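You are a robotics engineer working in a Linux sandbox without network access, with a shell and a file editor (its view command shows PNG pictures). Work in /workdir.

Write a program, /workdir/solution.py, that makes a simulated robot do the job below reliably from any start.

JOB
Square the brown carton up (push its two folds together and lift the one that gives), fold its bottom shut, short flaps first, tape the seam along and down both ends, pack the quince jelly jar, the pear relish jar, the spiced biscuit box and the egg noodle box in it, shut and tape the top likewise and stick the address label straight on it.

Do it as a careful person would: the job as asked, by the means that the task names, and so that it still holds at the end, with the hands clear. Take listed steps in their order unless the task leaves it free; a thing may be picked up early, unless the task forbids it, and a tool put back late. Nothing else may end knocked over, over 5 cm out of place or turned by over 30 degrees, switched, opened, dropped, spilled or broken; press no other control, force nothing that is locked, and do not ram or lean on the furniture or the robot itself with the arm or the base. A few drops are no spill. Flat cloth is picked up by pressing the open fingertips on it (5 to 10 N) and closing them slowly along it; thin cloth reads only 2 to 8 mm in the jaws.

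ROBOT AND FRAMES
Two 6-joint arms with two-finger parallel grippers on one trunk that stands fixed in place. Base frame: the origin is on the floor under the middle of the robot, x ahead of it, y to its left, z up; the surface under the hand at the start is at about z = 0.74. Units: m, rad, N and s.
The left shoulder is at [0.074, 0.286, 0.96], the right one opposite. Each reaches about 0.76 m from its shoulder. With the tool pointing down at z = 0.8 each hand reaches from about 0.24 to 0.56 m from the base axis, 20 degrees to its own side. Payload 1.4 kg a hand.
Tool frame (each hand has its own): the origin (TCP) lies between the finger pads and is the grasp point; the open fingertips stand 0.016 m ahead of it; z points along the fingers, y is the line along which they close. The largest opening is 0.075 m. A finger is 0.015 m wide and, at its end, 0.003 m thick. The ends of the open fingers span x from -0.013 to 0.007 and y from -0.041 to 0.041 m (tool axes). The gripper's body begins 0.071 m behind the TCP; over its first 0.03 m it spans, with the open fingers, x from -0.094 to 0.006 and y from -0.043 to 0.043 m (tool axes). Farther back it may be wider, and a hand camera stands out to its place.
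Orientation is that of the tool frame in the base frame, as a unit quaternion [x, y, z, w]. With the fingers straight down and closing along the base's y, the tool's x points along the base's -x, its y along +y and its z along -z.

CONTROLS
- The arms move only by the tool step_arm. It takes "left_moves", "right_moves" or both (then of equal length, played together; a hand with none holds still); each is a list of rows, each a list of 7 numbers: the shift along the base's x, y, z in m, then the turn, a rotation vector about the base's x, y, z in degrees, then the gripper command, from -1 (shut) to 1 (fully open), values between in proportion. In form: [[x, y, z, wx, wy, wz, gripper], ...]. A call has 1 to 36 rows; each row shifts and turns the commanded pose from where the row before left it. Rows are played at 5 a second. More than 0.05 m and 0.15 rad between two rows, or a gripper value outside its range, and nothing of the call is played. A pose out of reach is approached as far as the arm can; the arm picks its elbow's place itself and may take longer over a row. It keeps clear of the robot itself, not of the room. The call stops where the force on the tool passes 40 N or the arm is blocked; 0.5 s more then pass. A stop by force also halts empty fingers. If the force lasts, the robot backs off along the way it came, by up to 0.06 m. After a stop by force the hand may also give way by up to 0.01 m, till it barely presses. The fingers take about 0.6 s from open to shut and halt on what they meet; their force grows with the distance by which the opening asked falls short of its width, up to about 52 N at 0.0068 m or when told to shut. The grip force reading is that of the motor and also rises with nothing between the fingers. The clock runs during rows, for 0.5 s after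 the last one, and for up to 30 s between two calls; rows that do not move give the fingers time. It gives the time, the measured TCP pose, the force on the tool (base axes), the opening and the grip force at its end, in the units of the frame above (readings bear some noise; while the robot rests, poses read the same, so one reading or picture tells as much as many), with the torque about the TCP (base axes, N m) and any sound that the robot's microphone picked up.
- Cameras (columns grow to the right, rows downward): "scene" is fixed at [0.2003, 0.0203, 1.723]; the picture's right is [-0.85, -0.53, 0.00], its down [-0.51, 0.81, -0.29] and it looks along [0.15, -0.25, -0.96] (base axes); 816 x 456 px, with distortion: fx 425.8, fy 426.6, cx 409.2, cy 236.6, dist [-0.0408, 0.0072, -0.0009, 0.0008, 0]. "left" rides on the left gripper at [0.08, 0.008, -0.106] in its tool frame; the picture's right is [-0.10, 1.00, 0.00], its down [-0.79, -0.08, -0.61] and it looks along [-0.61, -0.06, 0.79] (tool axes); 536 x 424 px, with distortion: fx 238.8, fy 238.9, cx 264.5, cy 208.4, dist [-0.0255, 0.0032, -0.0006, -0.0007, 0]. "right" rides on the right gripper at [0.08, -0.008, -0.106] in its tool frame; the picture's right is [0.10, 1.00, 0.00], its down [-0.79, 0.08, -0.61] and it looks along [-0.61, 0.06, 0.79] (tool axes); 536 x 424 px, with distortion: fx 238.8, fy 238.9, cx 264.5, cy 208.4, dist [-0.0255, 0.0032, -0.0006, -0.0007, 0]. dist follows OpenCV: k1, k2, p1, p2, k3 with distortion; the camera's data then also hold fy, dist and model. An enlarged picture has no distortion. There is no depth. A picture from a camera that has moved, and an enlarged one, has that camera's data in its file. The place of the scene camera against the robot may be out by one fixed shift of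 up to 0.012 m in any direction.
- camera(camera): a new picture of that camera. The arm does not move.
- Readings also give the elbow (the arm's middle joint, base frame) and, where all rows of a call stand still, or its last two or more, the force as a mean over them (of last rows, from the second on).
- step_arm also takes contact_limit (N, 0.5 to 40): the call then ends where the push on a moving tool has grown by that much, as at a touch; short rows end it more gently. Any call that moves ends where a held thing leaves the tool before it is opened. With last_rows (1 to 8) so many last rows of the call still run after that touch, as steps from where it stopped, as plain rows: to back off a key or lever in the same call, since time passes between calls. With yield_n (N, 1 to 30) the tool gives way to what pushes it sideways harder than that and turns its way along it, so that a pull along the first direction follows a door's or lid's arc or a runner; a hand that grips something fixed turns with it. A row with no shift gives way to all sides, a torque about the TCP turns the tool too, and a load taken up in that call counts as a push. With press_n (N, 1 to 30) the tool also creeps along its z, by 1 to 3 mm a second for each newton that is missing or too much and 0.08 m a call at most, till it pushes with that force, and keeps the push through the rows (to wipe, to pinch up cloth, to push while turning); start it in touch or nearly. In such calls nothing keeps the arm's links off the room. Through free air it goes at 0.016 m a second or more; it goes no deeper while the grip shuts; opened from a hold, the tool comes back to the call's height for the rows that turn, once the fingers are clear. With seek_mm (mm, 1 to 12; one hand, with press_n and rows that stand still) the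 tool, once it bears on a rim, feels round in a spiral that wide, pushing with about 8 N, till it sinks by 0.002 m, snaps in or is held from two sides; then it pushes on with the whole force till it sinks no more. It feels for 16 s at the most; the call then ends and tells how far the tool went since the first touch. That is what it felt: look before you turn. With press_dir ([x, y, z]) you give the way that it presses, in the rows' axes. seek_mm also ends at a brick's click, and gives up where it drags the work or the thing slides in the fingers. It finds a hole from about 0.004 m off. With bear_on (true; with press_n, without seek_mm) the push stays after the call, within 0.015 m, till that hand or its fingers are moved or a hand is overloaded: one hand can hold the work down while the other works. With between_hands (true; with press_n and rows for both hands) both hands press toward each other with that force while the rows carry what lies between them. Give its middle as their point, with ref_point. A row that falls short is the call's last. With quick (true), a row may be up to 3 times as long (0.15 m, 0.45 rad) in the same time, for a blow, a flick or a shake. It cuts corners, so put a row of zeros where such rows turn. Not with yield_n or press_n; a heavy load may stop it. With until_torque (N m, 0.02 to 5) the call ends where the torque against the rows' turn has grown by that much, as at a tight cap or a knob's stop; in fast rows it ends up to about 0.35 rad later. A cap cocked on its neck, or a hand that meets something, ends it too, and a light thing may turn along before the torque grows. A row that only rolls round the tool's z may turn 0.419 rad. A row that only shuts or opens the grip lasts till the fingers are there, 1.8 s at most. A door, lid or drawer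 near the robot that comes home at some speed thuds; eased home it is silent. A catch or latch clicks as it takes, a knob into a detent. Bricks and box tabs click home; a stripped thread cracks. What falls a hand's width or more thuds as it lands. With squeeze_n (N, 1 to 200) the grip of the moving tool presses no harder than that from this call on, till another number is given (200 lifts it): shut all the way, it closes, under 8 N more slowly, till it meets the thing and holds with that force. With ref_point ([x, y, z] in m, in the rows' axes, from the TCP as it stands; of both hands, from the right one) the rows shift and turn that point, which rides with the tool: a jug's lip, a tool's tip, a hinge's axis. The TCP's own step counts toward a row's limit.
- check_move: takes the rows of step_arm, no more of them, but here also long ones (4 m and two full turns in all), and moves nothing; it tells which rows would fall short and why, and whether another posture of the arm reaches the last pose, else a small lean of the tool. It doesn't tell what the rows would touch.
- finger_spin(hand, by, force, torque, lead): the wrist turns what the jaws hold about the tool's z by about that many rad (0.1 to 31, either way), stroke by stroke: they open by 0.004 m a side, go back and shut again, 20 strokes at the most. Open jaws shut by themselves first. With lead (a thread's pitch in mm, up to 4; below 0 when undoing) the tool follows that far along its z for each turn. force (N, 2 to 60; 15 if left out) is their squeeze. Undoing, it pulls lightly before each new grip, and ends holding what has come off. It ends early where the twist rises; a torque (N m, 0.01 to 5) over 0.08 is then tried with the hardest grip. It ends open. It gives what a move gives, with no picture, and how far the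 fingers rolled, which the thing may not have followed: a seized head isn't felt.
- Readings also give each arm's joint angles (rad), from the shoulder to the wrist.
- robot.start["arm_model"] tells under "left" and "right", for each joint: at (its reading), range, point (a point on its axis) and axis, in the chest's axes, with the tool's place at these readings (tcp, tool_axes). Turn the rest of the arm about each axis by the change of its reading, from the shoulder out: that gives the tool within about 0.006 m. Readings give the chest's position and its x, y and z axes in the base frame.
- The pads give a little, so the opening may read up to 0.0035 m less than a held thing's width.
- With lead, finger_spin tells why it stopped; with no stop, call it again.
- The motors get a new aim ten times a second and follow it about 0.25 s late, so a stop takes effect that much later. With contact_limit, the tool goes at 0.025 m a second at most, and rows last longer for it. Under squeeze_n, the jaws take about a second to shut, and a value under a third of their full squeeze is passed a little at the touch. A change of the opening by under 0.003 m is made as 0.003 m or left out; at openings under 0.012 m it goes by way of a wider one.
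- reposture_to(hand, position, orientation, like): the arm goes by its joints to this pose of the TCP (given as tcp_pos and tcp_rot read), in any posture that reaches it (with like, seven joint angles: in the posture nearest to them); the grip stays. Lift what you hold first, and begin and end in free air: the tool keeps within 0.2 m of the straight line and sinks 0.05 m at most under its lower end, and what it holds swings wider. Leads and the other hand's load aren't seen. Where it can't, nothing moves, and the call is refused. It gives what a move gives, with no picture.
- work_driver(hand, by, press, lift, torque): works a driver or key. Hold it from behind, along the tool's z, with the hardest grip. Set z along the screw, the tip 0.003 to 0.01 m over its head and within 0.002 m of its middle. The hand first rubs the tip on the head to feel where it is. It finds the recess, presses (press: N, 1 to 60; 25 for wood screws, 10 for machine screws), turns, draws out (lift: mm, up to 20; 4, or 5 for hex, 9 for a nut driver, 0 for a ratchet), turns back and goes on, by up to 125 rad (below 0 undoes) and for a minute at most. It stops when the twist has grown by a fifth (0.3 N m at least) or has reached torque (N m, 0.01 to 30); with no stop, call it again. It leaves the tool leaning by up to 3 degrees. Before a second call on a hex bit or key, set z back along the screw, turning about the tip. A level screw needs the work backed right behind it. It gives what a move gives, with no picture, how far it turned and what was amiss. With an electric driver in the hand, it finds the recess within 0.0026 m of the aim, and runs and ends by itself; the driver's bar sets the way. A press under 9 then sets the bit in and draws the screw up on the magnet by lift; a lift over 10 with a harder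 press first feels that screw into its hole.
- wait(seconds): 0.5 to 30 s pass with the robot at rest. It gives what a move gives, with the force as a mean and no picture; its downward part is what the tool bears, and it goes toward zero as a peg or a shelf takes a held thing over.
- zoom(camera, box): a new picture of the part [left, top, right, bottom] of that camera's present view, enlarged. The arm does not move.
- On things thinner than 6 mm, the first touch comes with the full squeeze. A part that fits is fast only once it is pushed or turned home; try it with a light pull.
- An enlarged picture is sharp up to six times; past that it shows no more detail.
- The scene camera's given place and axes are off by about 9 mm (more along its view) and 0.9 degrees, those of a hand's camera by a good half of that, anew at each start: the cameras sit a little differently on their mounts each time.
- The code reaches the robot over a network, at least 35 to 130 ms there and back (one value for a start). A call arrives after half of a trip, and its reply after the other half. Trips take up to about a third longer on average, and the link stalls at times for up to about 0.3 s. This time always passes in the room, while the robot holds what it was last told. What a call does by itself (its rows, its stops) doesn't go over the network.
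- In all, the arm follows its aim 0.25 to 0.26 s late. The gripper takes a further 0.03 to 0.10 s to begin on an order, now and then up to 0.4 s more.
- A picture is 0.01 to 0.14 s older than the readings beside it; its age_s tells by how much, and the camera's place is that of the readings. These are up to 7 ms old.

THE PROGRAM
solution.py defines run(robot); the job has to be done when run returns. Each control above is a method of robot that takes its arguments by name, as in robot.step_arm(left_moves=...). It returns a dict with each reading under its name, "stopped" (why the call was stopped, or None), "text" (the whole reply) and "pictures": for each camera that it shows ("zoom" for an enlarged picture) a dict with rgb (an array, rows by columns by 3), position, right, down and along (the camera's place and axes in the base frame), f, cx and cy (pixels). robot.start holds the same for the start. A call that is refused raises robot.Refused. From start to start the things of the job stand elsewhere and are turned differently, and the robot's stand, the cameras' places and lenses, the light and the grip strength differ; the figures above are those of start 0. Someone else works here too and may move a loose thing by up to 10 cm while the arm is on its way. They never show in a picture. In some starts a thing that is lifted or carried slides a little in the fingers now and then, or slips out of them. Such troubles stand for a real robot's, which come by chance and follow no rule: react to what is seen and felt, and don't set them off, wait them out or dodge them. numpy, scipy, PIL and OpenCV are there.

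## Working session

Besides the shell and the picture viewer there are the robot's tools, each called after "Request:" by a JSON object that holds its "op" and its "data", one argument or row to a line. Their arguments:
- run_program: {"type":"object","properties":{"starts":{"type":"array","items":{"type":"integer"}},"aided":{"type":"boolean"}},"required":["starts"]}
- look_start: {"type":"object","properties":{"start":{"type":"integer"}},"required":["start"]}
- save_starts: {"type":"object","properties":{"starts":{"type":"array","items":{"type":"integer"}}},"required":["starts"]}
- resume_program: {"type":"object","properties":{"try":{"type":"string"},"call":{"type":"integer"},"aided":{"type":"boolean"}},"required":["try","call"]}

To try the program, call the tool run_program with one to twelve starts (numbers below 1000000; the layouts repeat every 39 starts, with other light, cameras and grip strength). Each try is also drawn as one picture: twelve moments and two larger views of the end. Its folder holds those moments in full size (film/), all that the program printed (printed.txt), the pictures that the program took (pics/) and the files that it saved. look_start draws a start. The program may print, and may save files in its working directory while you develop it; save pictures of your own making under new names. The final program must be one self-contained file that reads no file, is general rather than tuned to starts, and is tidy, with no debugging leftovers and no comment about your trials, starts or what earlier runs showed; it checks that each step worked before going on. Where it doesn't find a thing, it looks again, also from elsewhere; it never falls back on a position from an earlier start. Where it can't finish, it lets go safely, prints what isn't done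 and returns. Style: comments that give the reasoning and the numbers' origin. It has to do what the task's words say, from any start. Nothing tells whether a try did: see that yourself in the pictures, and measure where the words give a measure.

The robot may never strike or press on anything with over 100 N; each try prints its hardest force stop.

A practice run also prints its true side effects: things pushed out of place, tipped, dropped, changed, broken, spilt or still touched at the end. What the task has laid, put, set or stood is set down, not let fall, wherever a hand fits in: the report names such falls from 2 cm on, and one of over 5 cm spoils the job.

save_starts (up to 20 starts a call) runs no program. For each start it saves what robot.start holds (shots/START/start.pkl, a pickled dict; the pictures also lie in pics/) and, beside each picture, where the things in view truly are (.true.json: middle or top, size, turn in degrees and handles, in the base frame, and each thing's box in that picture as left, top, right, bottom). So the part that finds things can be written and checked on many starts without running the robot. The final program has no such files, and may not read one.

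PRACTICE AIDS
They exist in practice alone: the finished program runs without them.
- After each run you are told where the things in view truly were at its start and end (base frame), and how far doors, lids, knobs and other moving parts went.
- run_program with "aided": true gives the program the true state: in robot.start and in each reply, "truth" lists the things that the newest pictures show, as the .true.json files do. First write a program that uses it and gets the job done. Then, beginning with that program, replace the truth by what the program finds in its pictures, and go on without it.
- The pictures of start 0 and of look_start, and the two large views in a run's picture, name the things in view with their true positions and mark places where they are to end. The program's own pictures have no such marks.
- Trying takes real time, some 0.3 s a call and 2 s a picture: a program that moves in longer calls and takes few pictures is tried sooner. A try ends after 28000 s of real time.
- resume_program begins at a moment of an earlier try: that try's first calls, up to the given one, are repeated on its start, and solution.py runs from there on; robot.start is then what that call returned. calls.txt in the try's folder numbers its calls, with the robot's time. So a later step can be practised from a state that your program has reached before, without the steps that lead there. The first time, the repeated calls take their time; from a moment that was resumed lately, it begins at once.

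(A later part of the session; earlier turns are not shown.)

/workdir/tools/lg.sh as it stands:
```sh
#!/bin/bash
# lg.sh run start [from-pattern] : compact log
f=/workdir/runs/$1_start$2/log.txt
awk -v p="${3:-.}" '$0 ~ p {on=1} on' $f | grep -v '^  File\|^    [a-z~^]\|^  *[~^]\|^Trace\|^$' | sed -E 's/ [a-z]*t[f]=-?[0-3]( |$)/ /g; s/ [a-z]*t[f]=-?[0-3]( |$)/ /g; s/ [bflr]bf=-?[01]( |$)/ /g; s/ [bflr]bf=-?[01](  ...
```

```bash
cd /workdir; W=210 tools/lg.sh 055 103 | sed -n '/^\[8[89][0-9] /,/^\[99[0-9] /p' | head -60
```

```text
[880 1387s] SOUND rip <roll:2119 tape_end:2199>
[880 1387s] ROLL [0.108 -0.038 116. -5.5 0. ] [0.104 -0. -0.037] [-4.3 -1.6 1. ]
[881 1388s] ROLL [0.108 -0.028 116. -5.5 0. ] [0.103 0. -0.025] [-4.5 -1.3 0.5]
[882 1389s] SOUND rip <roll:2119 tape_end:2199>
[882 1389s] ROLL [0.108 -0.018 116. -5.5 0. ] [0.104 0.001 -0.014] [-4.5 -1.5 0.7]
[883 1391s] SOUND rip <roll:2119 tape_end:2199>
[883 1391s] ROLL [0.108 -0.008 116. -5.5 0. ] [0.094 0.002 0.006] [-3.2 -2.1 -0.6]
[884 1391s] NOTE wall l: F=[0. -4.2 -6.7] err=[2. 1. -1.] w=0.0389 r: F=[-1.8 5.2 -2.5] err=[1. 8. 9.] w=0.0218 C=[0.354, -0.196, 0.792] yaw=88 tilt=90 bbf=90 btf=90 fbf=90 ftf=90 ltf=90 rtf=90
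[885 1392s] ROLL [0.108 -0.008 116. -2. 0. ] [0.083 -0.004 0.008] [1.6 -2. -0.3]
[887 1397s] ROLL [0.089 0.026 60. 0. 0. ] [0.087 0.003 0.032] [0.6 1.1 -1.5]
[889 1397s] SEE q=0.49 n=2 0s d=[-1. 1.] p=[0.415 -0.187 0.843] yaw=-90.4 skew=-1.6 folds=[90, 90, 90, 90] | C=[0.354, -0.196, 0.792] yaw=88 tilt=90 bbf=90 btf=90 fbf=90 ftf=90 ltf=90 rtf=90 <tape_end:2206>
[890 1400s] SOUND rip <roll:2119 tape_end:2207>
[890 1400s] ROLL [0.05 0.012 60. 0. -7. ] [0.054 -0.008 0.005] [0.6 1.8 -7.2]
[891 1402s] ROLL [0.05 0.032 60. 0. 0. ] [0.045 0.003 0.038] [1.3 2.6 -2.9]
[892 1405s] SOUND snap <cut:2137 tape_end:2209>
[895 1408s] NOTE end l: F=[0.1 0.5 0.7] err=[1. -2. -2.] w=0.0388 r: F=[4.2 -0.2 -1.5] err=[-3. -1. 13.] w=0.0218 C=[0.354, -0.196, 0.792] yaw=88 tilt=90 bbf=90 btf=90 fbf=90 ftf=90 ltf=90 rtf=90
[895 1408s] == ck tape_end
[895 1408s] == ck change_ends
[903 1422s] NOTE down l: F=[0. 0.3 0.5] err=[1. -1. -2.] w=0.0388 r: F=[-0.1 0.3 0.6] err=[0. -1. -1.] w=0.0218 C=[0.354, -0.196, 0.792] yaw=88 tilt=90 bbf=90 btf=90 fbf=90 ftf=90 rtf=90
[905 1427s] choose r 1.05 #623/720 az=120 tilt=8 x=[-0.9 -0.5 -0. ] 0.4s <choose_both:2222>
[905 1427s] choose l 1.08 #160/540 az=-30 tilt=45 x=[-0.3 0.7 -0.6] 0.2s <choose_both:2224>
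[908 1447s] SHORT ] left hand out of reach, approached as far as the arm can: row 2 (row 2: the arm would meet the other arm; short by 0.006 m and 0.052 rad) right_tcp_pos: [0.5107, -0.2098, 0.8486] right_tcp_r
[908 1447s] TROUBLE ile "solution.py", line 1331, in go | self.rig.play({arm: path}, grips=None if grip is None else {arm: grip}) | ~~~~~~~~~~~~~^^^^^^^^^^^^^^^^^^^^^^^^^^^^^^^^^^^^^^^^^^^^^^^^^^^^^^^^^^ | File
[909 1447s] NOTE trouble l: F=[-0. 0. 0.] err=[0. 0. 0.] w=0.0000 r: F=[-0.1 -0.3 0.3] err=[-1. 1. 3.] w=0.0000 C=[0.354, -0.196, 0.792] yaw=88 tilt=90 bbf=90 btf=90 fbf=90 ftf=90 ltf=90 lw=88 rtf=90
[914 1454s] AIM left [-1.1 -1.1 0.7 -0.8 -1.1 -1. ] time_s: 1454.2 left_tcp_pos: [0.2939, -0.174, 0.882] left_tcp_rot: [0.478, 0.783, -0.028, 0.397] lef
[917 1466s] SEE q=0.54 n=1 0s d=[-3. 1.] p=[0.412 -0.186 0.843] yaw=89.1 skew=-1.6 folds=[87, 90, 89, 95] | C=[0.351, -0.196, 0.792] yaw=88 tilt=90 btf=90 ftf=90 lbf=90 ltf=90 lw=88 <take_stock:2734>
[917 1466s] choose l 1.40 #31/60 az=-54 tilt=45 x=[-0.4 0.6 -0.7] 0.0s <face:1367>
[920 1471s] SEE q=0.63 n=2 0s d=[1. 1.] p=[0.413 -0.186 0.843] yaw=89.7 skew=-1.6 folds=[87, 90, 92, 88] | C=[0.351, -0.196, 0.792] yaw=88 tilt=90 bbf=90 btf=90 fbf=90 ftf=90 ltf=90 lw=88 rtf=90 <take_stock:273
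[923 1480s] choose r 1.05 #623/720 az=120 tilt=8 x=[-0.9 -0.5 -0. ] 0.4s <choose_both:2222>
[923 1480s] choose l 1.08 #160/540 az=-30 tilt=45 x=[-0.3 0.7 -0.6] 0.2s <choose_both:2224>
[925 1496s] SHORT ] left hand out of reach, approached as far as the arm can: row 29 (row 29: the arm would meet the other arm; short by 0.004 m and 0.017 rad) right_tcp_pos: [0.5037, -0.2082, 0.8447] right_tcp
[925 1496s] TROUBLE ile "solution.py", line 1331, in go | self.rig.play({arm: path}, grips=None if grip is None else {arm: grip}) | ~~~~~~~~~~~~~^^^^^^^^^^^^^^^^^^^^^^^^^^^^^^^^^^^^^^^^^^^^^^^^^^^^^^^^^^ | File
[926 1496s] NOTE trouble l: F=[-0. 0. 0.] err=[0. 0. 0.] w=0.0017 r: F=[0.5 -0.1 2.3] err=[-6. 0. -2.] w=0.0000 C=[0.351, -0.196, 0.792] yaw=88 tilt=90 bbf=90 btf=90 ftf=90 lbf=90 ltf=90 lw=88 rtf=90
[927 1497s] SHORT right hand out of reach, approached as far as the arm can: row 1 (row 1: the arm would meet the other arm; short by 0.004 m and 0.017 rad) left joints allow a turn about the tool's z of: [0.0,
[927 1497s] TROUBLE grips={arm: min(WIDEST, arm.width + 0.014) for arm in rig.arms if not arm.load}) | ^^^^^^^^^^^^^^^^^^^^^^^^^^^^^^^^^^^^^^^^^^^^^^^^^^^^^^^^^^^^^^^^^^^^^^^^^^^^^^^^ | File "solution.py", line
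[928 1497s] NOTE trouble l: F=[-0. -0. -0.] err=[0. 0. 0.] w=0.0035 r: F=[-0. -0. 0.] err=[0. 0. 0.] w=0.0020 C=[0.351, -0.196, 0.792] yaw=88 tilt=90 bbf=90 btf=90 ftf=90 lbf=90 ltf=90 lw=88 rtf=90
[932 1503s] AIM left [-0.2 -0.9 -0.1 -1.3 0.5 0.1] time_s: 1503.4 left_tcp_pos: [0.2831, -0.1329, 0.9018] left_tcp_rot: [0.468, 0.819, -0.06, 0.327] le
[934 1510s] AIM right [0. -0.8 2.5 -2.2 -0. 0.4] time_s: 1510.2 left_tcp_pos: [0.1963, 0.4973, 1.0394] left_tcp_rot: [-0.457, 0.879, 0.064, 0.121] le
[936 1514s] SEE q=0.52 n=1 0s d=[-1. -1.] p=[0.412 -0.186 0.843] yaw=89.6 skew=-1.6 folds=[87, 89, 94, 82] | C=[0.351, -0.196, 0.792] yaw=88 tilt=90 btf=90 ftf=90 lbf=90 ltf=90 lw=88 <take_stock:2734>
[936 1514s] choose l 1.40 #31/60 az=-54 tilt=45 x=[-0.4 0.6 -0.7] 0.0s <face:1367>
[939 1520s] SEE q=0.59 n=2 0s d=[-0. 1.] p=[0.412 -0.186 0.843] yaw=89.8 skew=-1.6 folds=[91, 84, 96, 88] | C=[0.351, -0.196, 0.792] yaw=88 tilt=90 bbf=90 btf=90 fbf=90 ftf=90 ltf=90 lw=88 rtf=90 <take_stock:27
[942 1528s] choose r 1.06 #623/720 az=120 tilt=8 x=[-0.9 -0.5 -0. ] 0.4s <choose_both:2222>
[942 1528s] choose l 1.08 #160/540 az=-30 tilt=45 x=[-0.3 0.7 -0.6] 0.2s <choose_both:2224>
[944 1544s] SHORT ] left hand out of reach, approached as far as the arm can: row 30 (row 30: the arm would meet the other arm; short by 0.018 m and 0.087 rad) right_tcp_pos: [0.5052, -0.2094, 0.8445] right_tcp
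[944 1544s] TROUBLE ile "solution.py", line 1331, in go | self.rig.play({arm: path}, grips=None if grip is None else {arm: grip}) | ~~~~~~~~~~~~~^^^^^^^^^^^^^^^^^^^^^^^^^^^^^^^^^^^^^^^^^^^^^^^^^^^^^^^^^^ | File
[945 1544s] NOTE trouble l: F=[-0. 0. 0.] err=[0. 0. 0.] w=0.0019 r: F=[0.4 0.1 0.5] err=[-3. -1. -1.] w=0.0000 C=[0.351, -0.196, 0.792] yaw=88 tilt=90 bbf=90 btf=90 ftf=90 lbf=90 ltf=90 lw=88 rtf=90
[950 1552s] AIM left [-0.7 -0.3 -1. 0.2 -1. 1.2] time_s: 1552.4 left_tcp_pos: [0.2833, -0.1355, 0.906] left_tcp_rot: [0.466, 0.816, -0.062, 0.337] le
[953 1562s] SEE q=0.59 n=1 0s d=[-6. -1.] p=[0.406 -0.187 0.843] yaw=87.7 skew=-1.6 folds=[93, 85, 97, 87] | C=[0.344, -0.194, 0.792] yaw=86 tilt=90 btf=90 ftf=90 lbf=90 ltf=90 lw=88 <take_stock:2734>
[953 1562s] choose l 1.40 #31/60 az=-55 tilt=45 x=[-0.4 0.6 -0.7] 0.0s <face:1367>
[956 1568s] SEE q=0.59 n=2 0s d=[-1. 1.] p=[0.405 -0.186 0.843] yaw=87.8 skew=-1.6 folds=[94, 86, 99, 88] | C=[0.344, -0.194, 0.792] yaw=86 tilt=90 bbf=90 btf=90 fbf=90 ftf=90 ltf=90 lw=88 rtf=90 <take_stock:27
[959 1576s] choose r 1.08 #659/720 az=118 tilt=15 x=[-0.9 -0.5 -0. ] 0.4s <choose_both:2222>
[959 1576s] choose l 1.08 #160/540 az=-31 tilt=45 x=[-0.3 0.7 -0.6] 0.2s <choose_both:2224>
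[964 1594s] SEE q=0.55 n=3 0s d=[1. -0.] p=[0.406 -0.186 0.843] yaw=87.7 skew=-1.6 folds=[94, 86, 99, 88] | C=[0.344, -0.194, 0.792] yaw=86 tilt=90 bbf=90 btf=90 fbf=90 ftf=90 ltf=90 lw=88 rtf=90 <carton_moved:
[971 1609s] NOTE swivelled l: F=[0.3 -0.3 -0.2] err=[-2. 1. -0.] w=0.0000 r: F=[-0.5 -0.1 0.9] err=[1. 0. -0.] w=0.0000 C=[0.448, -0.119, 0.792] yaw=-25 tilt=90 bbf=90 btf=90 fbf=90 ftf=90 ltf=90 lw=88 rtf=90
[978 1615s] SEE q=0.49 n=3 1s d=[7. 13.] p=[0.413 -0.173 0.843] yaw=-23.4 skew=-1.6 folds=[94, 86, 99, 88] | C=[0.448, -0.119, 0.792] yaw=-25 tilt=90 bbf=90 btf=90 ftf=90 lbf=90 ltf=90 lw=88 rtf=90 <swivel:2267
[978 1615s] choose r 1.15 #695/720 az=97 tilt=25 x=[-1. -0.1 -0. ] 0.4s <choose_both:2222>
[978 1615s] choose l 1.19 #306/540 az=-60 tilt=60 x=[-0.3 0.4 -0.9] 0.3s <choose_both:2224>
[983 1627s] SEE q=0.56 n=3 0s d=[-0. -0.] p=[0.413 -0.173 0.843] yaw=-23.7 skew=-1.6 folds=[94, 86, 99, 88] | C=[0.448, -0.119, 0.792] yaw=-25 tilt=90 btf=90 fbf=90 ftf=90 lbf=90 ltf=90 lw=88 rtf=90 <carton_mov
[989 1639s] NOTE swivelled l: F=[1. -1.3 -1.3] err=[1. 0. 1.] w=0.0000 r: F=[-0.7 -0.6 1.6] err=[-3. 1. -3.] w=0.0000 C=[0.49, -0.187, 0.792] yaw=-91 tilt=90 btf=90 fbf=90 ftf=90 lbf=90 ltf=90 lw=88 rtf=90
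[994 1642s] SEE q=0.52 n=3 1s d=[-1. -6.] p=[0.412 -0.179 0.843] yaw=-89.1 skew=-1.6 folds=[94, 86, 99, 88] | C=[0.49, -0.187, 0.792] yaw=-91 tilt=90 bbf=90 btf=90 ftf=90 lbf=90 ltf=90 lw=88 rtf=90 <swivel:2267
```

```bash
cd /workdir; W=200 tools/lg.sh 055 106 "ck fold_shut" | head -24; echo; W=200 tools/lg.sh 055 109 | tail -50 | grep -v "choose\|^.*AIM" | head -34
```

```text
[261 426s] == ck fold_shut
[264 426s] choose r 1.40 #28/60 az=-34 tilt=30 x=[-0.7 0.5 -0.5] 0.0s <face:1367>
[268 431s] choose r 1.40 #52/60 az=-39 tilt=30 x=[-0.7 0.5 -0.5] 0.0s <face:1367>
[272 434s] FIND the tape gun q=0.49 [0.275 -0.566 168.944] moved [-185. 0. 180.] <take_gun:2074>
[272 434s] WHY s0:J6 -0.50, s1:J6 -0.50, s2:J6 -0.50 <shift_gun:2061>
[272 434s] WHY s0:J6 -0.50, s1:J6 -0.50, s2:J6 -0.50 <shift_gun:2061>
[272 434s] WHY s0:J6 -0.50, s1:J6 -0.50, s2:J6 -0.50 <shift_gun:2061>
[272 434s] TROUBLE ^^^^^^^^^^^^^^^^^^^^^^^^^^ | File "solution.py", line 2889, in _choose | try: key = _choose0(self, arm, options, *a, **k) | ~~~~~~~~^^^^^^^^^^^^^^^^^^^^^^^^^^^^^ | File "solution.py
[273 434s] NOTE trouble l: F=[-1.2 1. -6.7] err=[3. 2. -2.] w=0.0388 r: F=[-0.8 0.3 1.9] err=[-1. 2. -4.] w=0.0000 C=[0.355, -0.168, 0.859] yaw=-89 tilt=90 bbf=88 fbf=90 lbf=90 lw=87 rbf=90
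[278 450s] SEE q=0.67 n=1 1s d=[3. 4.] p=[0.415 -0.179 0.91 ] yaw=-92.3 skew=3.0 folds=[88, 86, 56, 92] | C=[0.358, -0.161, 0.859] yaw=-91 tilt=90 bbf=51 fbf=52 rbf=88 <take_stock:2734>
[278 450s] choose l 1.40 #46/60 az=-33 tilt=60 x=[-0.4 0.3 -0.9] 0.0s <face:1367>
[281 456s] SEE q=0.56 n=2 1s d=[1. 1.] p=[0.416 -0.178 0.91 ] yaw=-92.3 skew=4.1 folds=[91, 87, 57, 93] | C=[0.358, -0.161, 0.859] yaw=-91 tilt=90 bbf=51 fbf=52 lbf=89 lw=87 rbf=88 <take_stock:2737>
[282 456s] FIND the biscuit box q=0.71 [0.445 0.12 82.493] moved [0. -2. -1.] <find_goods:2489>
[283 456s] choose l 1.40 #28/60 az=-38 tilt=30 x=[-0.7 0.5 -0.5] 0.0s <face:1367>
[286 460s] FIND the noodle box q=0.48 [0.432 0.013 76.694] moved [-1. -0. -7.] <find_goods:2489>
[288 460s] FIND a jar q=0.52 [0.35 0.033 0. ] moved [-0. 1. 0.] <find_goods:2489>
[290 460s] FIND a jar q=0.47 [0.361 0.126 0. ] moved [-0. -2. 0.] <find_goods:2489>
[295 468s] FIND the tape gun q=0.30 [0.274 -0.565 168.952] moved [-1. 1. 0.] <take_gun:2074>
[295 468s] WHY s0:J6 -0.50, s1:J6 -0.50, s2:J6 -0.50 <shift_gun:2061>
[295 468s] WHY s0:J6 -0.50, s1:J6 -0.50, s2:J6 -0.50 <shift_gun:2061>
[295 468s] WHY s0:J6 -0.50, s1:J6 -0.50, s2:J6 -0.50 <shift_gun:2061>
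[295 468s] TROUBLE ^^^^^^^^^^^^^^^^^^^^^^^^^^ | File "solution.py", line 2889, in _choose | try: key = _choose0(self, arm, options, *a, **k) | ~~~~~~~~^^^^^^^^^^^^^^^^^^^^^^^^^^^^^ | File "solution.py
[296 468s] NOTE trouble l: F=[0.3 0.2 -1. ] err=[-1. 2. 1.] w=0.0528 r: F=[-0.6 0.2 3.1] err=[0. 3. -2.] w=0.0141 C=[0.358, -0.161, 0.859] yaw=-91 tilt=90 bbf=51 fbf=52 rbf=88
[300 474s] SEE q=0.66 n=1 1s d=[-0. -1.] p=[0.416 -0.179 0.91 ] yaw=-92.3 skew=3.1 folds=[89, 90, 54, 50] | C=[0.358, -0.161, 0.859] yaw=-91 tilt=90 bbf=51 fbf=52 rbf=88 <take_stock:2734>

[1520 2334s] SEE q=0.41 n=3 3s d=[1. -1.] p=[0.384 -0.11 0.843] yaw=-90.6 skew=-3.4 folds=[92, 77, 87, 94] | C=[0.455, -0.118, 0.792] yaw=-92 tilt=90 btf=90 fbf=90 ftf=90 lbf=90 ltf=90 lw=87 rtf=90 <s
[1525 2342s] SEE q=0.42 n=3 0s d=[-1. 0.] p=[0.384 -0.11 0.843] yaw=-90.2 skew=-3.4 folds=[92, 77, 87, 94] | C=[0.455, -0.118, 0.792] yaw=-92 tilt=90 bbf=90 btf=90 ftf=90 lbf=90 ltf=90 lw=87 rtf=90 <c
[1530 2351s] NOTE swivelled l: F=[-0.2 0.5 0.6] err=[-1. 1. -4.] w=0.0000 r: F=[-0.2 -1.2 1.5] err=[-1. 2. -1.] w=0.0000 C=[0.455, -0.118, 0.792] yaw=-92 tilt=90 btf=90 fbf=90 ftf=90 lbf=90 ltf=90 lw=
[1536 2356s] SEE q=0.40 n=3 3s d=[-1. -2.] p=[0.383 -0.112 0.843] yaw=-88.6 skew=-3.4 folds=[92, 77, 87, 94] | C=[0.455, -0.118, 0.792] yaw=-92 tilt=90 btf=90 fbf=90 ftf=90 lbf=90 ltf=90 lw=87 rtf=90 
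[1541 2364s] SEE q=0.43 n=3 1s d=[-0. 3.] p=[0.383 -0.109 0.843] yaw=-90.2 skew=-3.4 folds=[92, 77, 87, 94] | C=[0.455, -0.118, 0.792] yaw=-92 tilt=90 btf=90 fbf=90 ftf=90 lbf=90 ltf=90 lw=87 rtf=90 <
[1547 2375s] NOTE swivelled l: F=[0.5 -1. -0.4] err=[-2. 2. -0.] w=0.0000 r: F=[0. -0.6 0.3] err=[-0. 2. 0.] w=0.0000 C=[0.455, -0.118, 0.792] yaw=-92 tilt=90 btf=90 fbf=90 ftf=90 lbf=90 ltf=90 lw=87 
[1553 2380s] SEE q=0.44 n=3 3s d=[-1. -1.] p=[0.382 -0.11 0.843] yaw=-89.9 skew=-3.4 folds=[92, 77, 87, 94] | C=[0.455, -0.118, 0.792] yaw=-92 tilt=90 btf=90 fbf=90 ftf=90 lbf=90 ltf=90 lw=87 rtf=90 <
[1553 2380s] TROUBLE back (most recent call last): | File "solution.py", line 2751, in carry_out | step(shop) | ~~~~^^^^^^ | File "solution.py", line 2191, in tape_end | turn_to_work(shop) | ~~~~~~~~~
[1554 2380s] NOTE trouble l: F=[-0.2 0.5 0.5] err=[-1. 0. -2.] w=0.0000 r: F=[-0.2 -1. 1.2] err=[-3. 2. -1.] w=0.0000 C=[0.455, -0.118, 0.792] yaw=-92 tilt=90 btf=90 fbf=90 ftf=90 lbf=90 ltf=90 lw=87 
[1559 2395s] SEE q=0.49 n=1 0s d=[1. 0.] p=[0.383 -0.11 0.843] yaw=-90.5 skew=-3.4 folds=[92, 77, 89, 92] | C=[0.455, -0.118, 0.792] yaw=-92 tilt=90 rtf=90 <take_stock:2734>
[1562 2400s] SEE q=0.50 n=2 0s d=[-0. 0.] p=[0.383 -0.11 0.843] yaw=-90.3 skew=-3.4 folds=[90, 66, 88, 93] | C=[0.455, -0.118, 0.792] yaw=-92 tilt=90 bbf=90 btf=90 fbf=90 ftf=90 lbf=90 ltf=90 lw=87 rt
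[1570 2420s] SEE q=0.39 n=3 0s d=[1. 0.] p=[0.384 -0.109 0.843] yaw=-90.5 skew=-3.4 folds=[90, 66, 88, 93] | C=[0.455, -0.118, 0.792] yaw=-92 tilt=90 btf=90 fbf=90 ftf=90 lbf=90 ltf=90 lw=87 rtf=90 <c
[1576 2430s] NOTE swivelled l: F=[0.5 -0.9 -0.9] err=[-4. 2. -0.] w=0.0000 r: F=[-0.2 -0.7 0.1] err=[1. 2. 1.] w=0.0000 C=[0.455, -0.118, 0.792] yaw=-92 tilt=90 btf=90 fbf=90 ftf=90 lbf=90 ltf=90 lw=8
[1582 2435s] SEE q=0.36 n=3 12s d=[-4. -1.] p=[0.38 -0.11 0.843] yaw=-90.5 skew=-3.4 folds=[90, 66, 88, 93] | C=[0.455, -0.118, 0.792] yaw=-92 tilt=90 btf=90 fbf=90 ftf=90 lbf=90 ltf=90 lw=87 rtf=90 <
[1587 2452s] SEE q=0.42 n=3 1s d=[4. 1.] p=[0.384 -0.109 0.843] yaw=-90.3 skew=-3.4 folds=[90, 66, 88, 93] | C=[0.455, -0.118, 0.792] yaw=-92 tilt=90 bbf=90 btf=90 ftf=90 lbf=90 ltf=90 lw=87 rtf=90 <c
[1593 2462s] NOTE swivelled l: F=[0.2 -0.3 -0. ] err=[-1. 1. -0.] w=0.0000 r: F=[-0.3 -1.4 1.7] err=[-1. 3. -0.] w=0.0000 C=[0.455, -0.118, 0.792] yaw=-92 tilt=90 btf=90 fbf=90 ftf=90 lbf=90 ltf=90 lw
[1599 2467s] SEE q=0.35 n=3 12s d=[-1. -2.] p=[0.383 -0.111 0.843] yaw=-89.0 skew=-3.4 folds=[90, 66, 88, 93] | C=[0.455, -0.118, 0.792] yaw=-92 tilt=90 btf=90 fbf=90 ftf=90 lbf=90 ltf=90 lw=87 rtf=90
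[1604 2484s] SEE q=0.42 n=3 1s d=[1. 2.] p=[0.384 -0.109 0.843] yaw=-90.3 skew=-3.4 folds=[90, 66, 88, 93] | C=[0.455, -0.118, 0.792] yaw=-92 tilt=90 btf=90 fbf=90 ftf=90 lbf=90 ltf=90 lw=87 rtf=90 <c
[1610 2495s] NOTE swivelled l: F=[0. 0. -0.2] err=[-3. 1. -2.] w=0.0000 r: F=[-0.4 -1.3 1.4] err=[1. 3. -0.] w=0.0000 C=[0.455, -0.118, 0.792] yaw=-92 tilt=90 btf=90 fbf=90 ftf=90 lbf=90 ltf=90 lw=87 
[1616 2499s] SEE q=0.36 n=3 12s d=[-1. -2.] p=[0.383 -0.111 0.843] yaw=-89.0 skew=-3.4 folds=[90, 66, 88, 93] | C=[0.455, -0.118, 0.792] yaw=-92 tilt=90 btf=90 fbf=90 ftf=90 lbf=90 ltf=90 lw=87 rtf=90
[1621 2516s] SEE q=0.40 n=3 1s d=[0. 2.] p=[0.383 -0.109 0.843] yaw=-90.4 skew=-3.4 folds=[90, 66, 88, 93] | C=[0.455, -0.118, 0.792] yaw=-92 tilt=90 btf=90 fbf=90 ftf=90 lbf=90 ltf=90 lw=87 rtf=90 <c
[1627 2527s] NOTE swivelled l: F=[0.3 -0.7 -0.5] err=[-3. 1. -1.] w=0.0000 r: F=[-0.3 -1.3 1.6] err=[-1. 3. -0.] w=0.0000 C=[0.455, -0.118, 0.792] yaw=-92 tilt=90 btf=90 fbf=90 ftf=90 lbf=90 ltf=90 lw
[1633 2532s] SEE q=0.38 n=3 11s d=[-0. -0.] p=[0.383 -0.11 0.843] yaw=-90.1 skew=-3.4 folds=[90, 66, 88, 93] | C=[0.455, -0.118, 0.792] yaw=-92 tilt=90 btf=90 fbf=90 ftf=90 lbf=90 ltf=90 lw=87 rtf=90 
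[1638 2547s] SEE q=0.38 n=3 2s d=[-1. 1.] p=[0.382 -0.109 0.843] yaw=-90.3 skew=-3.4 folds=[90, 66, 88, 93] | C=[0.455, -0.118, 0.792] yaw=-92 tilt=90 bbf=90 btf=90 ftf=90 lbf=90 ltf=90 lw=87 rtf=90 <
[1643 2558s] NOTE swivelled l: F=[0.2 -0.8 -0.2] err=[-2. 2. -1.] w=0.0000 r: F=[-0. -1.1 0.5] err=[-2. 3. -0.] w=0.0000 C=[0.455, -0.118, 0.792] yaw=-92 tilt=90 btf=90 fbf=90 ftf=90 lbf=90 ltf=90 lw=
[1649 2563s] SEE q=0.34 n=3 11s d=[-3. -1.] p=[0.38 -0.11 0.843] yaw=-90.4 skew=-3.4 folds=[90, 66, 88, 93] | C=[0.455, -0.118, 0.792] yaw=-92 tilt=90 btf=90 fbf=90 ftf=90 lbf=90 ltf=90 lw=87 rtf=90 <
[1654 2579s] SEE q=0.40 n=3 1s d=[3. 1.] p=[0.383 -0.109 0.843] yaw=-90.2 skew=-3.4 folds=[90, 66, 88, 93] | C=[0.455, -0.118, 0.792] yaw=-92 tilt=90 bbf=90 btf=90 ftf=90 lbf=90 ltf=90 lw=87 rtf=90 <c
[1660 2590s] NOTE swivelled l: F=[-0.1 0. -0.1] err=[-3. 1. -2.] w=0.0000 r: F=[-0.1 -0.9 0.6] err=[-2. 3. 1.] w=0.0000 C=[0.455, -0.118, 0.792] yaw=-92 tilt=90 btf=90 fbf=90 ftf=90 lbf=90 ltf=90 lw=8
[1666 2595s] SEE q=0.36 n=3 11s d=[1. -2.] p=[0.383 -0.111 0.843] yaw=-89.0 skew=-3.4 folds=[90, 66, 88, 93] | C=[0.455, -0.118, 0.792] yaw=-92 tilt=90 btf=90 fbf=90 ftf=90 lbf=90 ltf=90 lw=87 rtf=90 
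[1666 2595s] TROUBLE back (most recent call last): | File "solution.py", line 2751, in carry_out | step(shop) | ~~~~^^^^^^ | File "solution.py", line 2191, in tape_end | turn_to_work(shop) | ~~~~~~~~~
[1667 2595s] NOTE trouble l: F=[-1.1 1.8 0.6] err=[-2. 0. -5.] w=0.0000 r: F=[-0.3 -0.8 1. ] err=[-1. 1. -0.] w=0.0000 C=[0.455, -0.118, 0.792] yaw=-92 tilt=90 btf=90 fbf=90 ftf=90 lbf=90 ltf=90 lw=87
[1667 2595s] == ck tape_end
[1671 2618s] == ck clear_hands
```

```bash
cd /workdir; wc runs/055_start103/calls.txt; sed -n '905,912p' runs/055_start103/calls.txt | cut -c1-600; grep -n "SHORT" runs/055_start103/log.txt | cut -c200-600; sed -n 1,60p src/i_flaps.py
```

```text
 1159  4636 23737 runs/055_start103/calls.txt
905 1427.0 s step_arm
906 1435.6 s step_arm
907 1445.3 s step_arm
908 1446.9 s step_arm
909 1447.0 s zoom
910 1448.6 s step_arm
911 1450.1 s step_arm
912 1451.7 s step_arm
.8486] right_tcp_rot: [-0.24, 0.969, 0.056, -0.005] right_force: [0.3, -0.1, 0.8] right_moment: [-0.01, 0.03 <go:1331 go_both:1338>
 0.8447] right_tcp_rot: [-0.242, 0.968, 0.055, -0.016] right_force: [-4.0, -1.4, -1.2] right_moment: [0.01,  <go:1331 go_both:1338>
 tool's z of: [0.0, -1.92] right joints allow a turn about the tool's z of: [2.443, 0.0] chest position: [0. <clear_hands:2710 carry_out:2749>
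 0.8445] right_tcp_rot: [-0.243, 0.968, 0.055, -0.015] right_force: [-4.6, -2.0, -0.8] right_moment: [-0.05, <go:1331 go_both:1338>


# ---------------------------------------------------------------- handling the carton by its flaps

TIPPED = 43
SPRUNG = 40  # where a long flap rests that was folded flat and let go
BACK = Pose(-0.045 * Z)  # a hand's way in to a pinch and out of it


def work_place(shop):
    """The frame on the table where the carton stands: between the boards, in both hands' reach."""
    board, x = shop.board.pose, max(0.42, shop.front(-0.18) + 0.095)
    y = board.p[1] + (x - board.p[0]) * board.R[1, 1] / board.R[0, 1]
    return level(x, np.clip(-0.18, y - 0.33, y - 0.26), -90, TABLE)


def pinches(alongs, slants, depth=0.014):
    """Poses of a hand in a flap's frame: so far along the free edge, the fingers slanting by so much toward +x."""
    return [Pose((along, 0, FLAP - depth), axes(vec(sin(slant), 0, -cos(slant)), y=sign * Y))
            for along in alongs for slant in slants for sign in (1, -1)]


def tipped(carton, angle):
    """A lying carton with its near end raised by an angle, about the far edge that it rests on."""
    edge = carton.pose @ vec(0, 0, -DEEP - (0.002 if carton.floored else FLAP))
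    return carton.but(pose=carton.pose.turned(rot(carton.pose.R[:, 0], -angle), vec(*edge[:2], TABLE)))


def take_flap(shop, arm, side, grips, later, tip=0, mate=True):
    """Pinch a flap with the best of the grips; later(carton) lists the states that the hand will follow.

    With tip, the hand comes from so much above, and its lower finger tips the carton up to suit."""
    rig = shop.rig

    def closing(grip, share):
        start, end = (tipped(shop.carton, angle).flap(side) for angle in (share * tip, tip))
        edge = vec(grip.p[0], 0, FLAP)
        return Pose(start @ edge + end.R @ (grip.p - edge + (1 - share) * 0.0004 * tip * Y), end.R @ grip.R)

    for _ in range(4):
        now, width = shop.carton.without(side), 0.036 + 0.0005 * tip
        states = [(state.flap(side), state.without(side)) for state in later(tipped(shop.carton, tip))]
        grip = shop.choose(arm, [(grip, [(closing(grip, 0), width, *now), (closing(grip, 0) @ BACK, width, *now)]
                                  + [(frame @ grip, 0, *shapes) for frame, shapes in states]) for grip in grips], mate=mate)
        shop.go(arm, closing(grip, 0) @ BACK, grip=width)
        if shop.carton_moved(**{side: 5}):
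            continue
        rig.move(arm, closing(grip, 0), step=0.012)
        rig.settle(arm)
        rig.move(arm, *(closing(grip, share) for share in steps(0, 1, 2 / (8 + tip))), grip=0.008)
        rig.move(arm, arm.target, grip=0, rows=4, squeeze_n=25)
        shop.note("pinch")
        if 0.001 < arm.width < 0.006:
            shop.carton, arm.pinch = tipped(shop.carton, tip), (side, grip)
            return grip
        let_go(shop, arm)
        shop.see_carton(arm, shift=0.02, **{side: 10})
    raise Trouble(f"the {arm.name} hand does not get hold of the carton's {side} flap")
```

```bash
cd /workdir; cat src/e_sight.py; sed -n 1,125p src/f_things.py
```

```text
# ---------------------------------------------------------------- seeing
# Every thing has a model of boxes and cans. It is first sought by its colour in a map of the
# table, and its edges are then fitted to those in the pictures of any or all of the cameras.

def tints(rgb):
    """ln(red / green), ln(blue / green) and ln(green); shade changes little but the last."""
    red, green, blue = np.moveaxis(np.log(rgb.astype(np.float32) + 8), -1, 0)
    return np.stack([red - green, blue - green, green], -1)


# Ranges of the three tints, wide enough for sun, shade and the cameras' colour casts.
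PAINTS = {
    "table": ((-0.3, 0.07), (-0.45, -0.07), (3.2, 5.6)),
    "tan": ((0.09, 0.75), (-0.95, -0.2), (3.0, 9)),
    "jar": ((0.05, 9), (-9, -0.65), (0, 9)),
    "red": ((0.85, 9), (-9, 0.1), (0, 9)),
    "card": ((-0.02, 0.2), (-0.28, 0.1), (4.4, 9)),
    "lid": ((-0.04, 0.7), (-9, 0.04), (2.5, 9)),
    "teal": ((-9, -0.35), (-0.55, 0.2), (2.4, 9)),
    "purple": ((0.2, 9), (0.3, 9), (0, 9)),
    "blue": ((-1.2, -0.02), (0.08, 9), (2.9, 9)),
    "orange": ((0.04, 1.2), (-9, -0.12), (3.0, 9)),
    "white": ((-0.08, 0.16), (-0.18, 0.15), (5.0, 9)),
    "black": ((-0.2, 0.3), (-0.3, 0.3), (0, 4.65)),
}


def painted(colours, paint):
    """How surely (0 to 1) tints are of a paint."""
    if paint == "not table":
        return 1 - painted(colours, "table")
    low, high = np.array(PAINTS[paint], np.float32).T
    inside = np.minimum(colours - low, high - colours) / np.float32([0.05, 0.08, 0.3])
    return np.clip(0.5 + inside, 0, 1).prod(-1)


def colours_at(view, pixels):
    return tints(cv2.remap(view.rgb, pixels.astype(np.float32), None, cv2.INTER_LINEAR, borderMode=cv2.BORDER_REPLICATE))


def visible(view, points, others=()):
    """Which points are in the picture and hidden neither by an arm nor by the shapes others."""
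    pixels = view.project(points)
    shown = ((pixels > 2) & (pixels < np.subtract(view.size, 3))).all(1)
    away = points[shown] - view.pose.p
    depth = np.linalg.norm(away, axis=1)
    rays = away / depth[:, None]
    to_balls = view.blockers[:, :3] - view.pose.p
    along = rays @ to_balls.T
    free = ~((along > 0) & (along < depth[:, None])
             & ((to_balls ** 2).sum(1) - along ** 2 < view.blockers[:, 3] ** 2)).any(1)
    for shape in others:
        free &= shape.cast(view.pose.p, rays)[0] > depth - 0.006
    shown[shown] = free & (rays @ view.pose.R[:, 2] > 0.3)
    return shown


CELL = 0.005
MAP = np.stack(np.meshgrid(np.arange(0.1, 0.95, CELL), np.arange(-0.95, 0.55, CELL), indexing="ij"), -1)


def colour_map(views, paints, height):
    """For each cell of the map, at a height, the share of the views that show one of the paints."""
    points = np.dstack([MAP, np.full(MAP.shape[:2], height)])
    total, count = np.zeros(MAP.shape[:2]), np.full(MAP.shape[:2], 0.3)
    for view in views:
        shown = visible(view, points[::2, ::2].reshape(-1, 3)).reshape(points[::2, ::2].shape[:2])
        shown = np.kron(shown, np.ones((2, 2)))[:len(MAP), :MAP.shape[1]] * (1 if view.arm else 2)
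        colours = colours_at(view, view.project(points))
        total += shown * np.max([painted(colours, paint) for paint in paints], 0)
        count += shown
    return (total / count).astype(np.float32)


def patches(shares, size, yaws, near=None, reach=9, count=4):
    """The (x, y, yaw) at which a rectangle best covers a patch of a map and nothing around it."""
    cells = np.arange(-int(norm(size) / 2 / CELL) - 5, int(norm(size) / 2 / CELL) + 6) * CELL
    grid = np.stack(np.meshgrid(cells, cells, indexing="ij"), -1)
    scores = []
    for yaw in yaws:
        beyond = (np.abs(grid @ rot(Z, yaw)[:2, :2]) - np.divide(size, 2)).max(-1)
        inside, ring = beyond < 0, (beyond > 0.004) & (beyond < 0.022)
        scores.append(cv2.filter2D(shares, -1, inside / inside.sum() - 0.7 * ring / ring.sum()))
    scores, found = np.array(scores), []
    if near is not None:
        scores[:, np.linalg.norm(MAP - near[:2], axis=-1) > reach] = -9
    for _ in range(count):
        k, i, j = np.unravel_index(scores.argmax(), scores.shape)
        if scores[k, i, j] > 0.15:
            found.append(vec(*MAP[i, j], yaws[k]))
        scores[:, np.linalg.norm(MAP - MAP[i, j], axis=-1) < min(0.04, 0.8 * min(size))] = -9
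    return found


def border(shares, width, nearest, farthest):
    """The (x, y, yaw) of the line, about along y, behind which the shares rise the most, and by how much."""
    grid = np.stack(np.meshgrid(np.arange(-0.08, 0.081, CELL), np.arange(-width / 2, width / 2, CELL), indexing="ij"), -1)
    found = []
    for yaw in np.arange(-6, 6.1, 0.5):
        behind = grid @ vec(cos(yaw), sin(yaw))
        kernel = np.clip(behind / CELL, -1, 1) * (np.abs(behind) < 0.02)
        rise = cv2.filter2D(shares, -1, 2 * kernel / np.abs(kernel).sum(), borderType=cv2.BORDER_CONSTANT)
        rise[(MAP[..., 0] < nearest) | (MAP[..., 0] > farthest)] = 0
        found.append(((*MAP.reshape(-1, 2)[rise.argmax()], yaw), rise.max()))
    return max(found, key=lambda f: f[1])


class Outline:
    """The edges of a model that one view can show, and the picture's edges across each of them."""

    STEP = 0.0005

    def __init__(self, view, shapes, others, spacing):
        self.view, eye = view, view.pose.p
        edges = [shape.edges(eye, spacing) for shape in shapes]
        self.shares = [shares for shares, _ in edges]
        points, along = self.place(shapes), np.vstack([along for _, along in edges])
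        depth = np.linalg.norm(points - eye, axis=1)
        side = np.cross((points - eye) / depth[:, None], along)
        length = np.linalg.norm(side, axis=1)
        side /= length[:, None] + 1e-9
        # A ray on either side of an edge tells if it is an outline, a crease, or hidden.
        hits = []
        for sign in (-1, 1):
            rays = (points + 0.0005 * sign * side - eye) / depth[:, None]
            depths, normals = map(np.array, zip(*(shape.cast(eye, rays) for shape in shapes)))
            first, each = depths.argmin(0), np.arange(len(rays))
            hits.append((depths[first, each] - depth, normals[first, each], first))
        (gap_a, normal_a, part_a), (gap_b, normal_b, part_b) = hits
        paints = np.array([shape.paint or "" for shape in shapes])
        smooth = ((np.maximum(gap_a, gap_b) < 0.007) & ((normal_a * normal_b).sum(1) > 0.9)
                  & (paints[part_a] == paints[part_b]))
        paints = paints[np.where(gap_a < gap_b, part_a, part_b)]
        self.kept = ((np.abs(np.minimum(gap_a, gap_b)) < 0.007) & ~smooth & (length > 0.25) & (paints != "")
                     & visible(view, points, others))
        rim = np.maximum(gap_a, gap_b) > 1
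        self.side = (side * np.where(gap_a < gap_b, 1, -1)[:, None])[self.kept]
        self.points, self.along, self.paints, self.rim = (a[self.kept] for a in (points, along, paints, rim))
        self.weights = np.where(rim, 1, 0.5)[self.kept] * length[self.kept]
        self.pixel = float(np.median(depth)) / view.f

    def place(self, shapes):
        return np.vstack([shape.pose @ (shares * shape.half) for shape, shares in zip(shapes, self.shares)])

    def profiles(self, reach, blur):
        """For each point, how well an edge of the picture fits at each offset across the outline."""
        view, count = self.view, round(reach / self.STEP)
        pixels = view.project(self.points)
        across = (view.project(self.points + self.STEP * self.side) - pixels)[:, None] * np.arange(-count, count + 1)[:, None]
        colours = np.mean([colours_at(view, view.project(self.points + slide * self.along)[:, None] + across)
                           for slide in (-0.002, -0.0007, 0.0007, 0.002)], 0)
        half = max(1, round(self.pixel / self.STEP))
        change = np.roll(colours, half, 1) - np.roll(colours, -half, 1)
        strength = cv2.blur((change ** 2 * np.float32([3, 3, 1])).sum(-1), (half | 1, 1))
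        peaks = (strength >= np.roll(strength, 1, 1)) & (strength > np.roll(strength, -1, 1))
        peaks[:, :half + 1] = peaks[:, -half - 1:] = False
        own = np.zeros(strength.shape, np.float32)
        for paint in set(self.paints):
            own[self.paints == paint] = painted(colours[self.paints == paint], paint)
        inner, outer = np.roll(own, 2 * half + 1, 1), np.roll(own, -2 * half - 1, 1)
        fitting = peaks * strength / (strength + 0.02) * (0.15 + 0.85 * inner) * (1 - 0.35 * outer * self.rim[:, None])
        width = math.hypot(blur, 0.6 * self.pixel) / self.STEP
        bell = np.exp(-0.5 * (np.arange(-int(3 * width), int(3 * width) + 1) / width) ** 2)
        spread = fitting * 0
        for offset, height in enumerate(bell, -int(3 * width)):
            spread = np.maximum(spread, height * np.roll(fitting, offset, 1))
        return spread


class Fit:
    """The values at which model(values), a list of shapes, best fits the views' edges.

    spread is how far each value may be from the guess. quality is the share of the model's
    visible edges that were found, and doubt how far each value could still be out."""

    def __init__(self, model, guess, spread, views, others=(), spacing=0.008):
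        guess, spread = np.array(guess, float), np.array(spread, float)
        self.values, self.quality, self.doubt = guess, 0.0, spread
        chance = np.random.default_rng(0)
        for share, blur in ((1, 0.003), (0.35, 0.0016), (0.12, 0.0009)):
            shapes = model(self.values)
            self.outlines = [o for o in (Outline(view, shapes, others, spacing) for view in views) if len(o.points) > 5]
            if not self.outlines:
                return
            nudged = [model(self.values + 0.01 * step) for step in np.diag(spread)]
            slopes = np.vstack([np.transpose([((o.place(n)[o.kept] - o.points) * o.side).sum(1) / 0.01 for n in nudged])
                                for o in self.outlines])
            reach = min(0.07, 0.007 + 2.2 * share * np.linalg.norm(slopes, axis=1).max())
            profiles = np.vstack([o.profiles(reach, blur) for o in self.outlines])
            weights = np.concatenate([o.weights / math.sqrt(1 + o.pixel / 0.001) for o in self.outlines])
            length, weights = weights.sum() * spacing, weights / weights.sum()
            rows, so_far = np.arange(len(profiles)), (self.values - guess) / spread

            def found(steps):
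                columns = np.rint(steps @ slopes.T / Outline.STEP).astype(int) + profiles.shape[1] // 2
                return profiles[rows, np.clip(columns, 0, profiles.shape[1] - 1)]

            # Random search, narrowing on the best few; a slight pull keeps unseen values at the guess.
            steps = chance.normal(size=(int(2500 * share), len(guess))) * share
            steps[0] = 0
            for scale in share * 0.6 * 0.68 ** np.arange(9):
                scores = found(steps) @ weights - 0.003 * ((steps + so_far) ** 2).sum(1)
                best = steps[np.argsort(-scores)[:12]]
                jitter = chance.normal(size=(30, 12, len(guess))) * (chance.random((30, 12, len(guess))) < 0.55)
                steps = np.vstack([best, *(best + scale * jitter)])
            self.values = self.values + best[0] * spread
        support = found(best[:1])[0] * weights
        self.quality = float(support.sum())
        # Each 3 cm of edge that was found counts as one measurement good to 1.5 mm.
        knowledge = (slopes.T * support) @ slopes * length / 0.03 / 0.0015 ** 2
        self.doubt = spread * np.sqrt(np.diag(np.linalg.inv(knowledge + np.eye(len(guess)))))


# ---------------------------------------------------------------- the things on the table
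# Sizes are measured in calibrated pictures. Each thing's frame lies under its middle.

def level(x, y, yaw, z=0.0):
    return Pose((x, y, z), rot(Z, yaw))


def moved(pose, shapes):
    copies = [copy.copy(shape) for shape in shapes]
    for shape in copies:
        shape.pose = pose @ shape.pose
    return copies


def block(size, paint, x=0.0, y=0.0, z=0.0):
    return Box(Pose((x, y, z + size[2] / 2)), size, paint)


def can(radius, height, paint, x=0.0, y=0.0, z=0.0):
    return Can(Pose((x, y, z + height / 2)), radius, height, paint)


class Thing:
    """A rigid thing standing on a level. It looks the same after a turn by period.

    patch tells how to seek it in a colour map: paints, height, size and the patch's middle."""

    def __init__(self, name, parts, patch, floor=BOARD, period=180, weight=0.0, middle=(0, 0, 0.03)):
        self.name, self.parts, self.patch, self.floor, self.period = name, parts, patch, floor, period
        self.weight, self.middle = weight, vec(*middle)
        self.pose = None

    @property
    def balls(self):
        return np.vstack([part.balls() for part in self.parts if part.half.min() > 0.002])

    @property
    def shapes(self):
        return [] if self.pose is None else moved(self.pose, self.parts)

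    @property
    def place(self):
        return vec(*self.pose.p[:2], heading(self.pose.R[:, 0]))

    def model(self, values):
        return moved(level(*values, self.floor), self.parts)

    def fit(self, views, guess, others=(), spread=(0.012, 0.012, 8)):
        return Fit(self.model, guess, spread, views, others, spacing=max(0.005, max(self.patch[2]) / 30))

    def seek(self, views, others=(), near=None, reach=9):
        """The best fit among the places where its colours are, or None."""
        paints, height, size, *offset = self.patch
        yaws = np.arange(0, 180, 10) if self.period else [0]
        shares = colour_map(views, paints, self.floor + height)
        cells = np.column_stack([MAP.reshape(-1, 2), np.tile((self.floor + height / 2, 0), (shares.size, 1))])
        for shape in others:
            shares[shape.gaps(cells).reshape(shares.shape) < -0.001] = 0
        fits = []
        for x, y, yaw in patches(shares, size, yaws, near, reach):
            for turned in range(0, max(self.period, 1), 180):
                at = level(x, y, yaw + turned) @ -vec(*(offset or (0, 0)), 0)
                fits.append(self.fit(views, (*at[:2], yaw + turned), others))
        fits = [fit for fit in fits if all(shape.gaps(vec(*fit.values[:2], self.floor + height / 2, 0)[None]) > -0.002
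                                           for shape in others)]
        return max(fits, key=lambda fit: fit.quality, default=None)

    def put(self, fit):
        """Of the turns that look alike, it keeps the one nearest to what it had."""
        x, y, yaw = fit.values
        before = yaw if self.pose is None else self.place[2]
        self.pose = level(x, y, before + wrap(yaw - before, self.period) if self.period else 0, self.floor)


def jar():
    return Thing("a jar", [can(0.0245, 0.052, "jar"), can(0.0232, 0.0095, "lid", z=0.0585)],
                 (("jar", "red"), 0.047, (0.045, 0.045)), period=0, weight=1.6)


def packet(name, size, paint):
    return Thing(name, [block(size, paint)], ((paint,), size[2] - 0.011, size[:2]), weight=0.8)


def slab(name, size):
    return Thing(name, [block(size, "tan")], (("not table",), size[2], size[:2]), floor=TABLE)


# The tape gun lies on its side; x runs along its handle toward the roller.
ROLLER = vec(0.1425, -0.052, 0.029)
HUB = (0.03, 0.01)
GUN = [block((0.12, 0.024, 0.028), "blue", -0.094, -0.0175, 0.015), can(0.0535, 0.047, "orange", *HUB, 0.005),
       can(0.036, 0.002, "blue", *HUB, 0.052), can(0.01, 0.051, "black", *ROLLER[:2], 0.003),
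       block((0.05, 0.04, 0.047), None, 0.12, -0.018, 0.005)]

# The label lies on its feeder and overhangs it toward -x.
LABEL = vec(0.114, 0.076, 0.0002)
FEEDER = [block((0.1065, 0.118, 0.073), "black", 0.031), block(LABEL, "white", z=0.0745)]

# The instruction card is a tent of two sheets, with its origin under the middle of its front edge.
CARD = [Box(Pose((0.0965 + 0.048 * side, 0, 0.1325), rot(Y, -20 * side)), (0.003, 0.44, 0.282)) for side in (-1, 1)]

# The carton: half its length and half its width between the creases, and its walls' height.
LONG, WIDE, DEEP = 0.095, 0.0675, 0.101
SHEET, FLAP = 0.0035, 0.0685
SIDES = "left", "right", "near", "far"


class Carton:
    """Its pose lies in the middle of the rim that is worked on, with x along the long walls to
    the right and z out of that end. skew (degrees) shifts the far wall to the right. folds are
    that end's flap angles, from 0 (open) to 90 (shut); floored says that the other end is shut."""

    def __init__(self, pose, skew=0.0, floored=False):
        self.pose, self.skew, self.floored = pose, skew, floored
        self.folds = dict.fromkeys(SIDES, 0.0)

    def but(self, **changes):
        """A copy with other flap angles (by side), pose, skew or floored."""
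        other = copy.copy(self)
        other.folds = {side: changes.pop(side, angle) for side, angle in self.folds.items()}
        other.__dict__.update(changes)
        return other
```

```bash
cd /workdir; ls runs/055_start106/pics | wc -l; ls runs/055_start106/pics | sed -n '1,400p' | awk 'NR>0' | tr '\n' ' ' | cut -c1-2200; echo; sed -n '260,274p' runs/055_start106/calls.txt; grep -n "FIND the tape gun" runs/05[345]*/log.txt | sed -E 's/runs.//; s/log.txt:[0-9]+:\[[0-9]+ [0-9]+s\] FIND the tape gun//' | awk '{print $2}' | sort | uniq -c | tr '\n' ' '
```

```text
366
000_left.json 000_left.png 000_right.json 000_right.png 000_scene.json 000_scene.png 002_scene.json 002_scene.png 004_left.json 004_left.png 007_left.json 007_left.png 009_left.json 009_left.png 012_left.json 012_left.png 014_left.json 014_left.png 017_left.json 017_left.png 019_left.json 019_left.png 022_left.json 022_left.png 026_right.json 026_right.png 028_right.json 028_right.png 031_right.json 031_right.png 033_right.json 033_right.png 036_right.json 036_right.png 038_right.json 038_right.png 041_right.json 041_right.png 043_right.json 043_right.png 048_zoom.json 048_zoom.png 049_right.json 049_right.png 056_zoom.json 056_zoom.png 057_right.json 057_right.png 059_zoom.json 059_zoom.png 060_right.json 060_right.png 068_zoom.json 068_zoom.png 069_right.json 069_right.png 071_zoom.json 071_zoom.png 072_right.json 072_right.png 079_zoom.json 079_zoom.png 080_right.json 080_right.png 082_zoom.json 082_zoom.png 083_right.json 083_right.png 090_zoom.json 090_zoom.png 091_right.json 091_right.png 094_zoom.json 094_zoom.png 095_right.json 095_right.png 102_zoom.json 102_zoom.png 103_right.json 103_right.png 111_zoom.json 111_zoom.png 112_right.json 112_right.png 122_zoom.json 122_zoom.png 126_zoom.json 126_zoom.png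 127_left.json 127_left.png 128_right.json 128_right.png 129_zoom.json 129_zoom.png 130_left.json 130_left.png 131_right.json 131_right.png 137_zoom.json 137_zoom.png 138_right.json 138_right.png 145_zoom.json 145_zoom.png 148_zoom.json 148_zoom.png 153_zoom.json 153_zoom.png 154_right.json 154_right.png 156_zoom.json 156_zoom.png 157_right.json 157_right.png 165_zoom.json 165_zoom.png 167_zoom.json 167_zoom.png 168_left.json 168_left.png 169_right.json 169_right.png 177_zoom.json 177_zoom.png 184_zoom.json 184_zoom.png 194_zoom.json 194_zoom.png 195_right.json 195_right.png 198_zoom.json 198_zoom.png 202_zoom.json 202_zoom.png 203_right.json 203_right.png 205_zoom.json 205_zoom.png 206_right.json 206_right.png 214_zoom.json 214_zoom.png 216_zoom.json 216_zoom.png 220_zoom.json 220_zoom.png 221_right.json 221_right.png 225_zoom.json 225_zoom.png 226_left.json 226_left.png 227_right.json 227_right.png 229_zoom.json 229_zoom.png 236_zoom.json 236_zoom.png 2

260 426.2 s camera
261 426.3 s camera
262 427.8 s zoom
263 427.9 s camera
264 428.0 s camera
265 431.2 s step_arm
266 431.3 s zoom
267 431.4 s camera
268 431.6 s camera
269 434.0 s step_arm
270 434.1 s zoom
271 434.2 s camera
272 434.3 s camera
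273 437.5 s zoom
274 439.4 s step_arm
      1 q=0.30       1 q=0.31       1 q=0.32       2 q=0.33       1 q=0.34       1 q=0.35       2 q=0.36       2 q=0.37       1 q=0.38       3 q=0.39       2 q=0.40       1 q=0.41       7 q=0.42       4 q=0.43       4 q=0.44       4 q=0.45       5 q=0.46      10 q=0.47       8 q=0.48       8 q=0.49      12 q=0.50       8 q=0.51      10 q=0.52      12 q=0.53      11 q=0.54      11 q=0.55       6 q=0.56       6 q=0.57       7 q=0.58       5 q=0.59       5 q=0.60       2 q=0.61       3 q=0.62       1 q=0.63       2 q=0.65 
```

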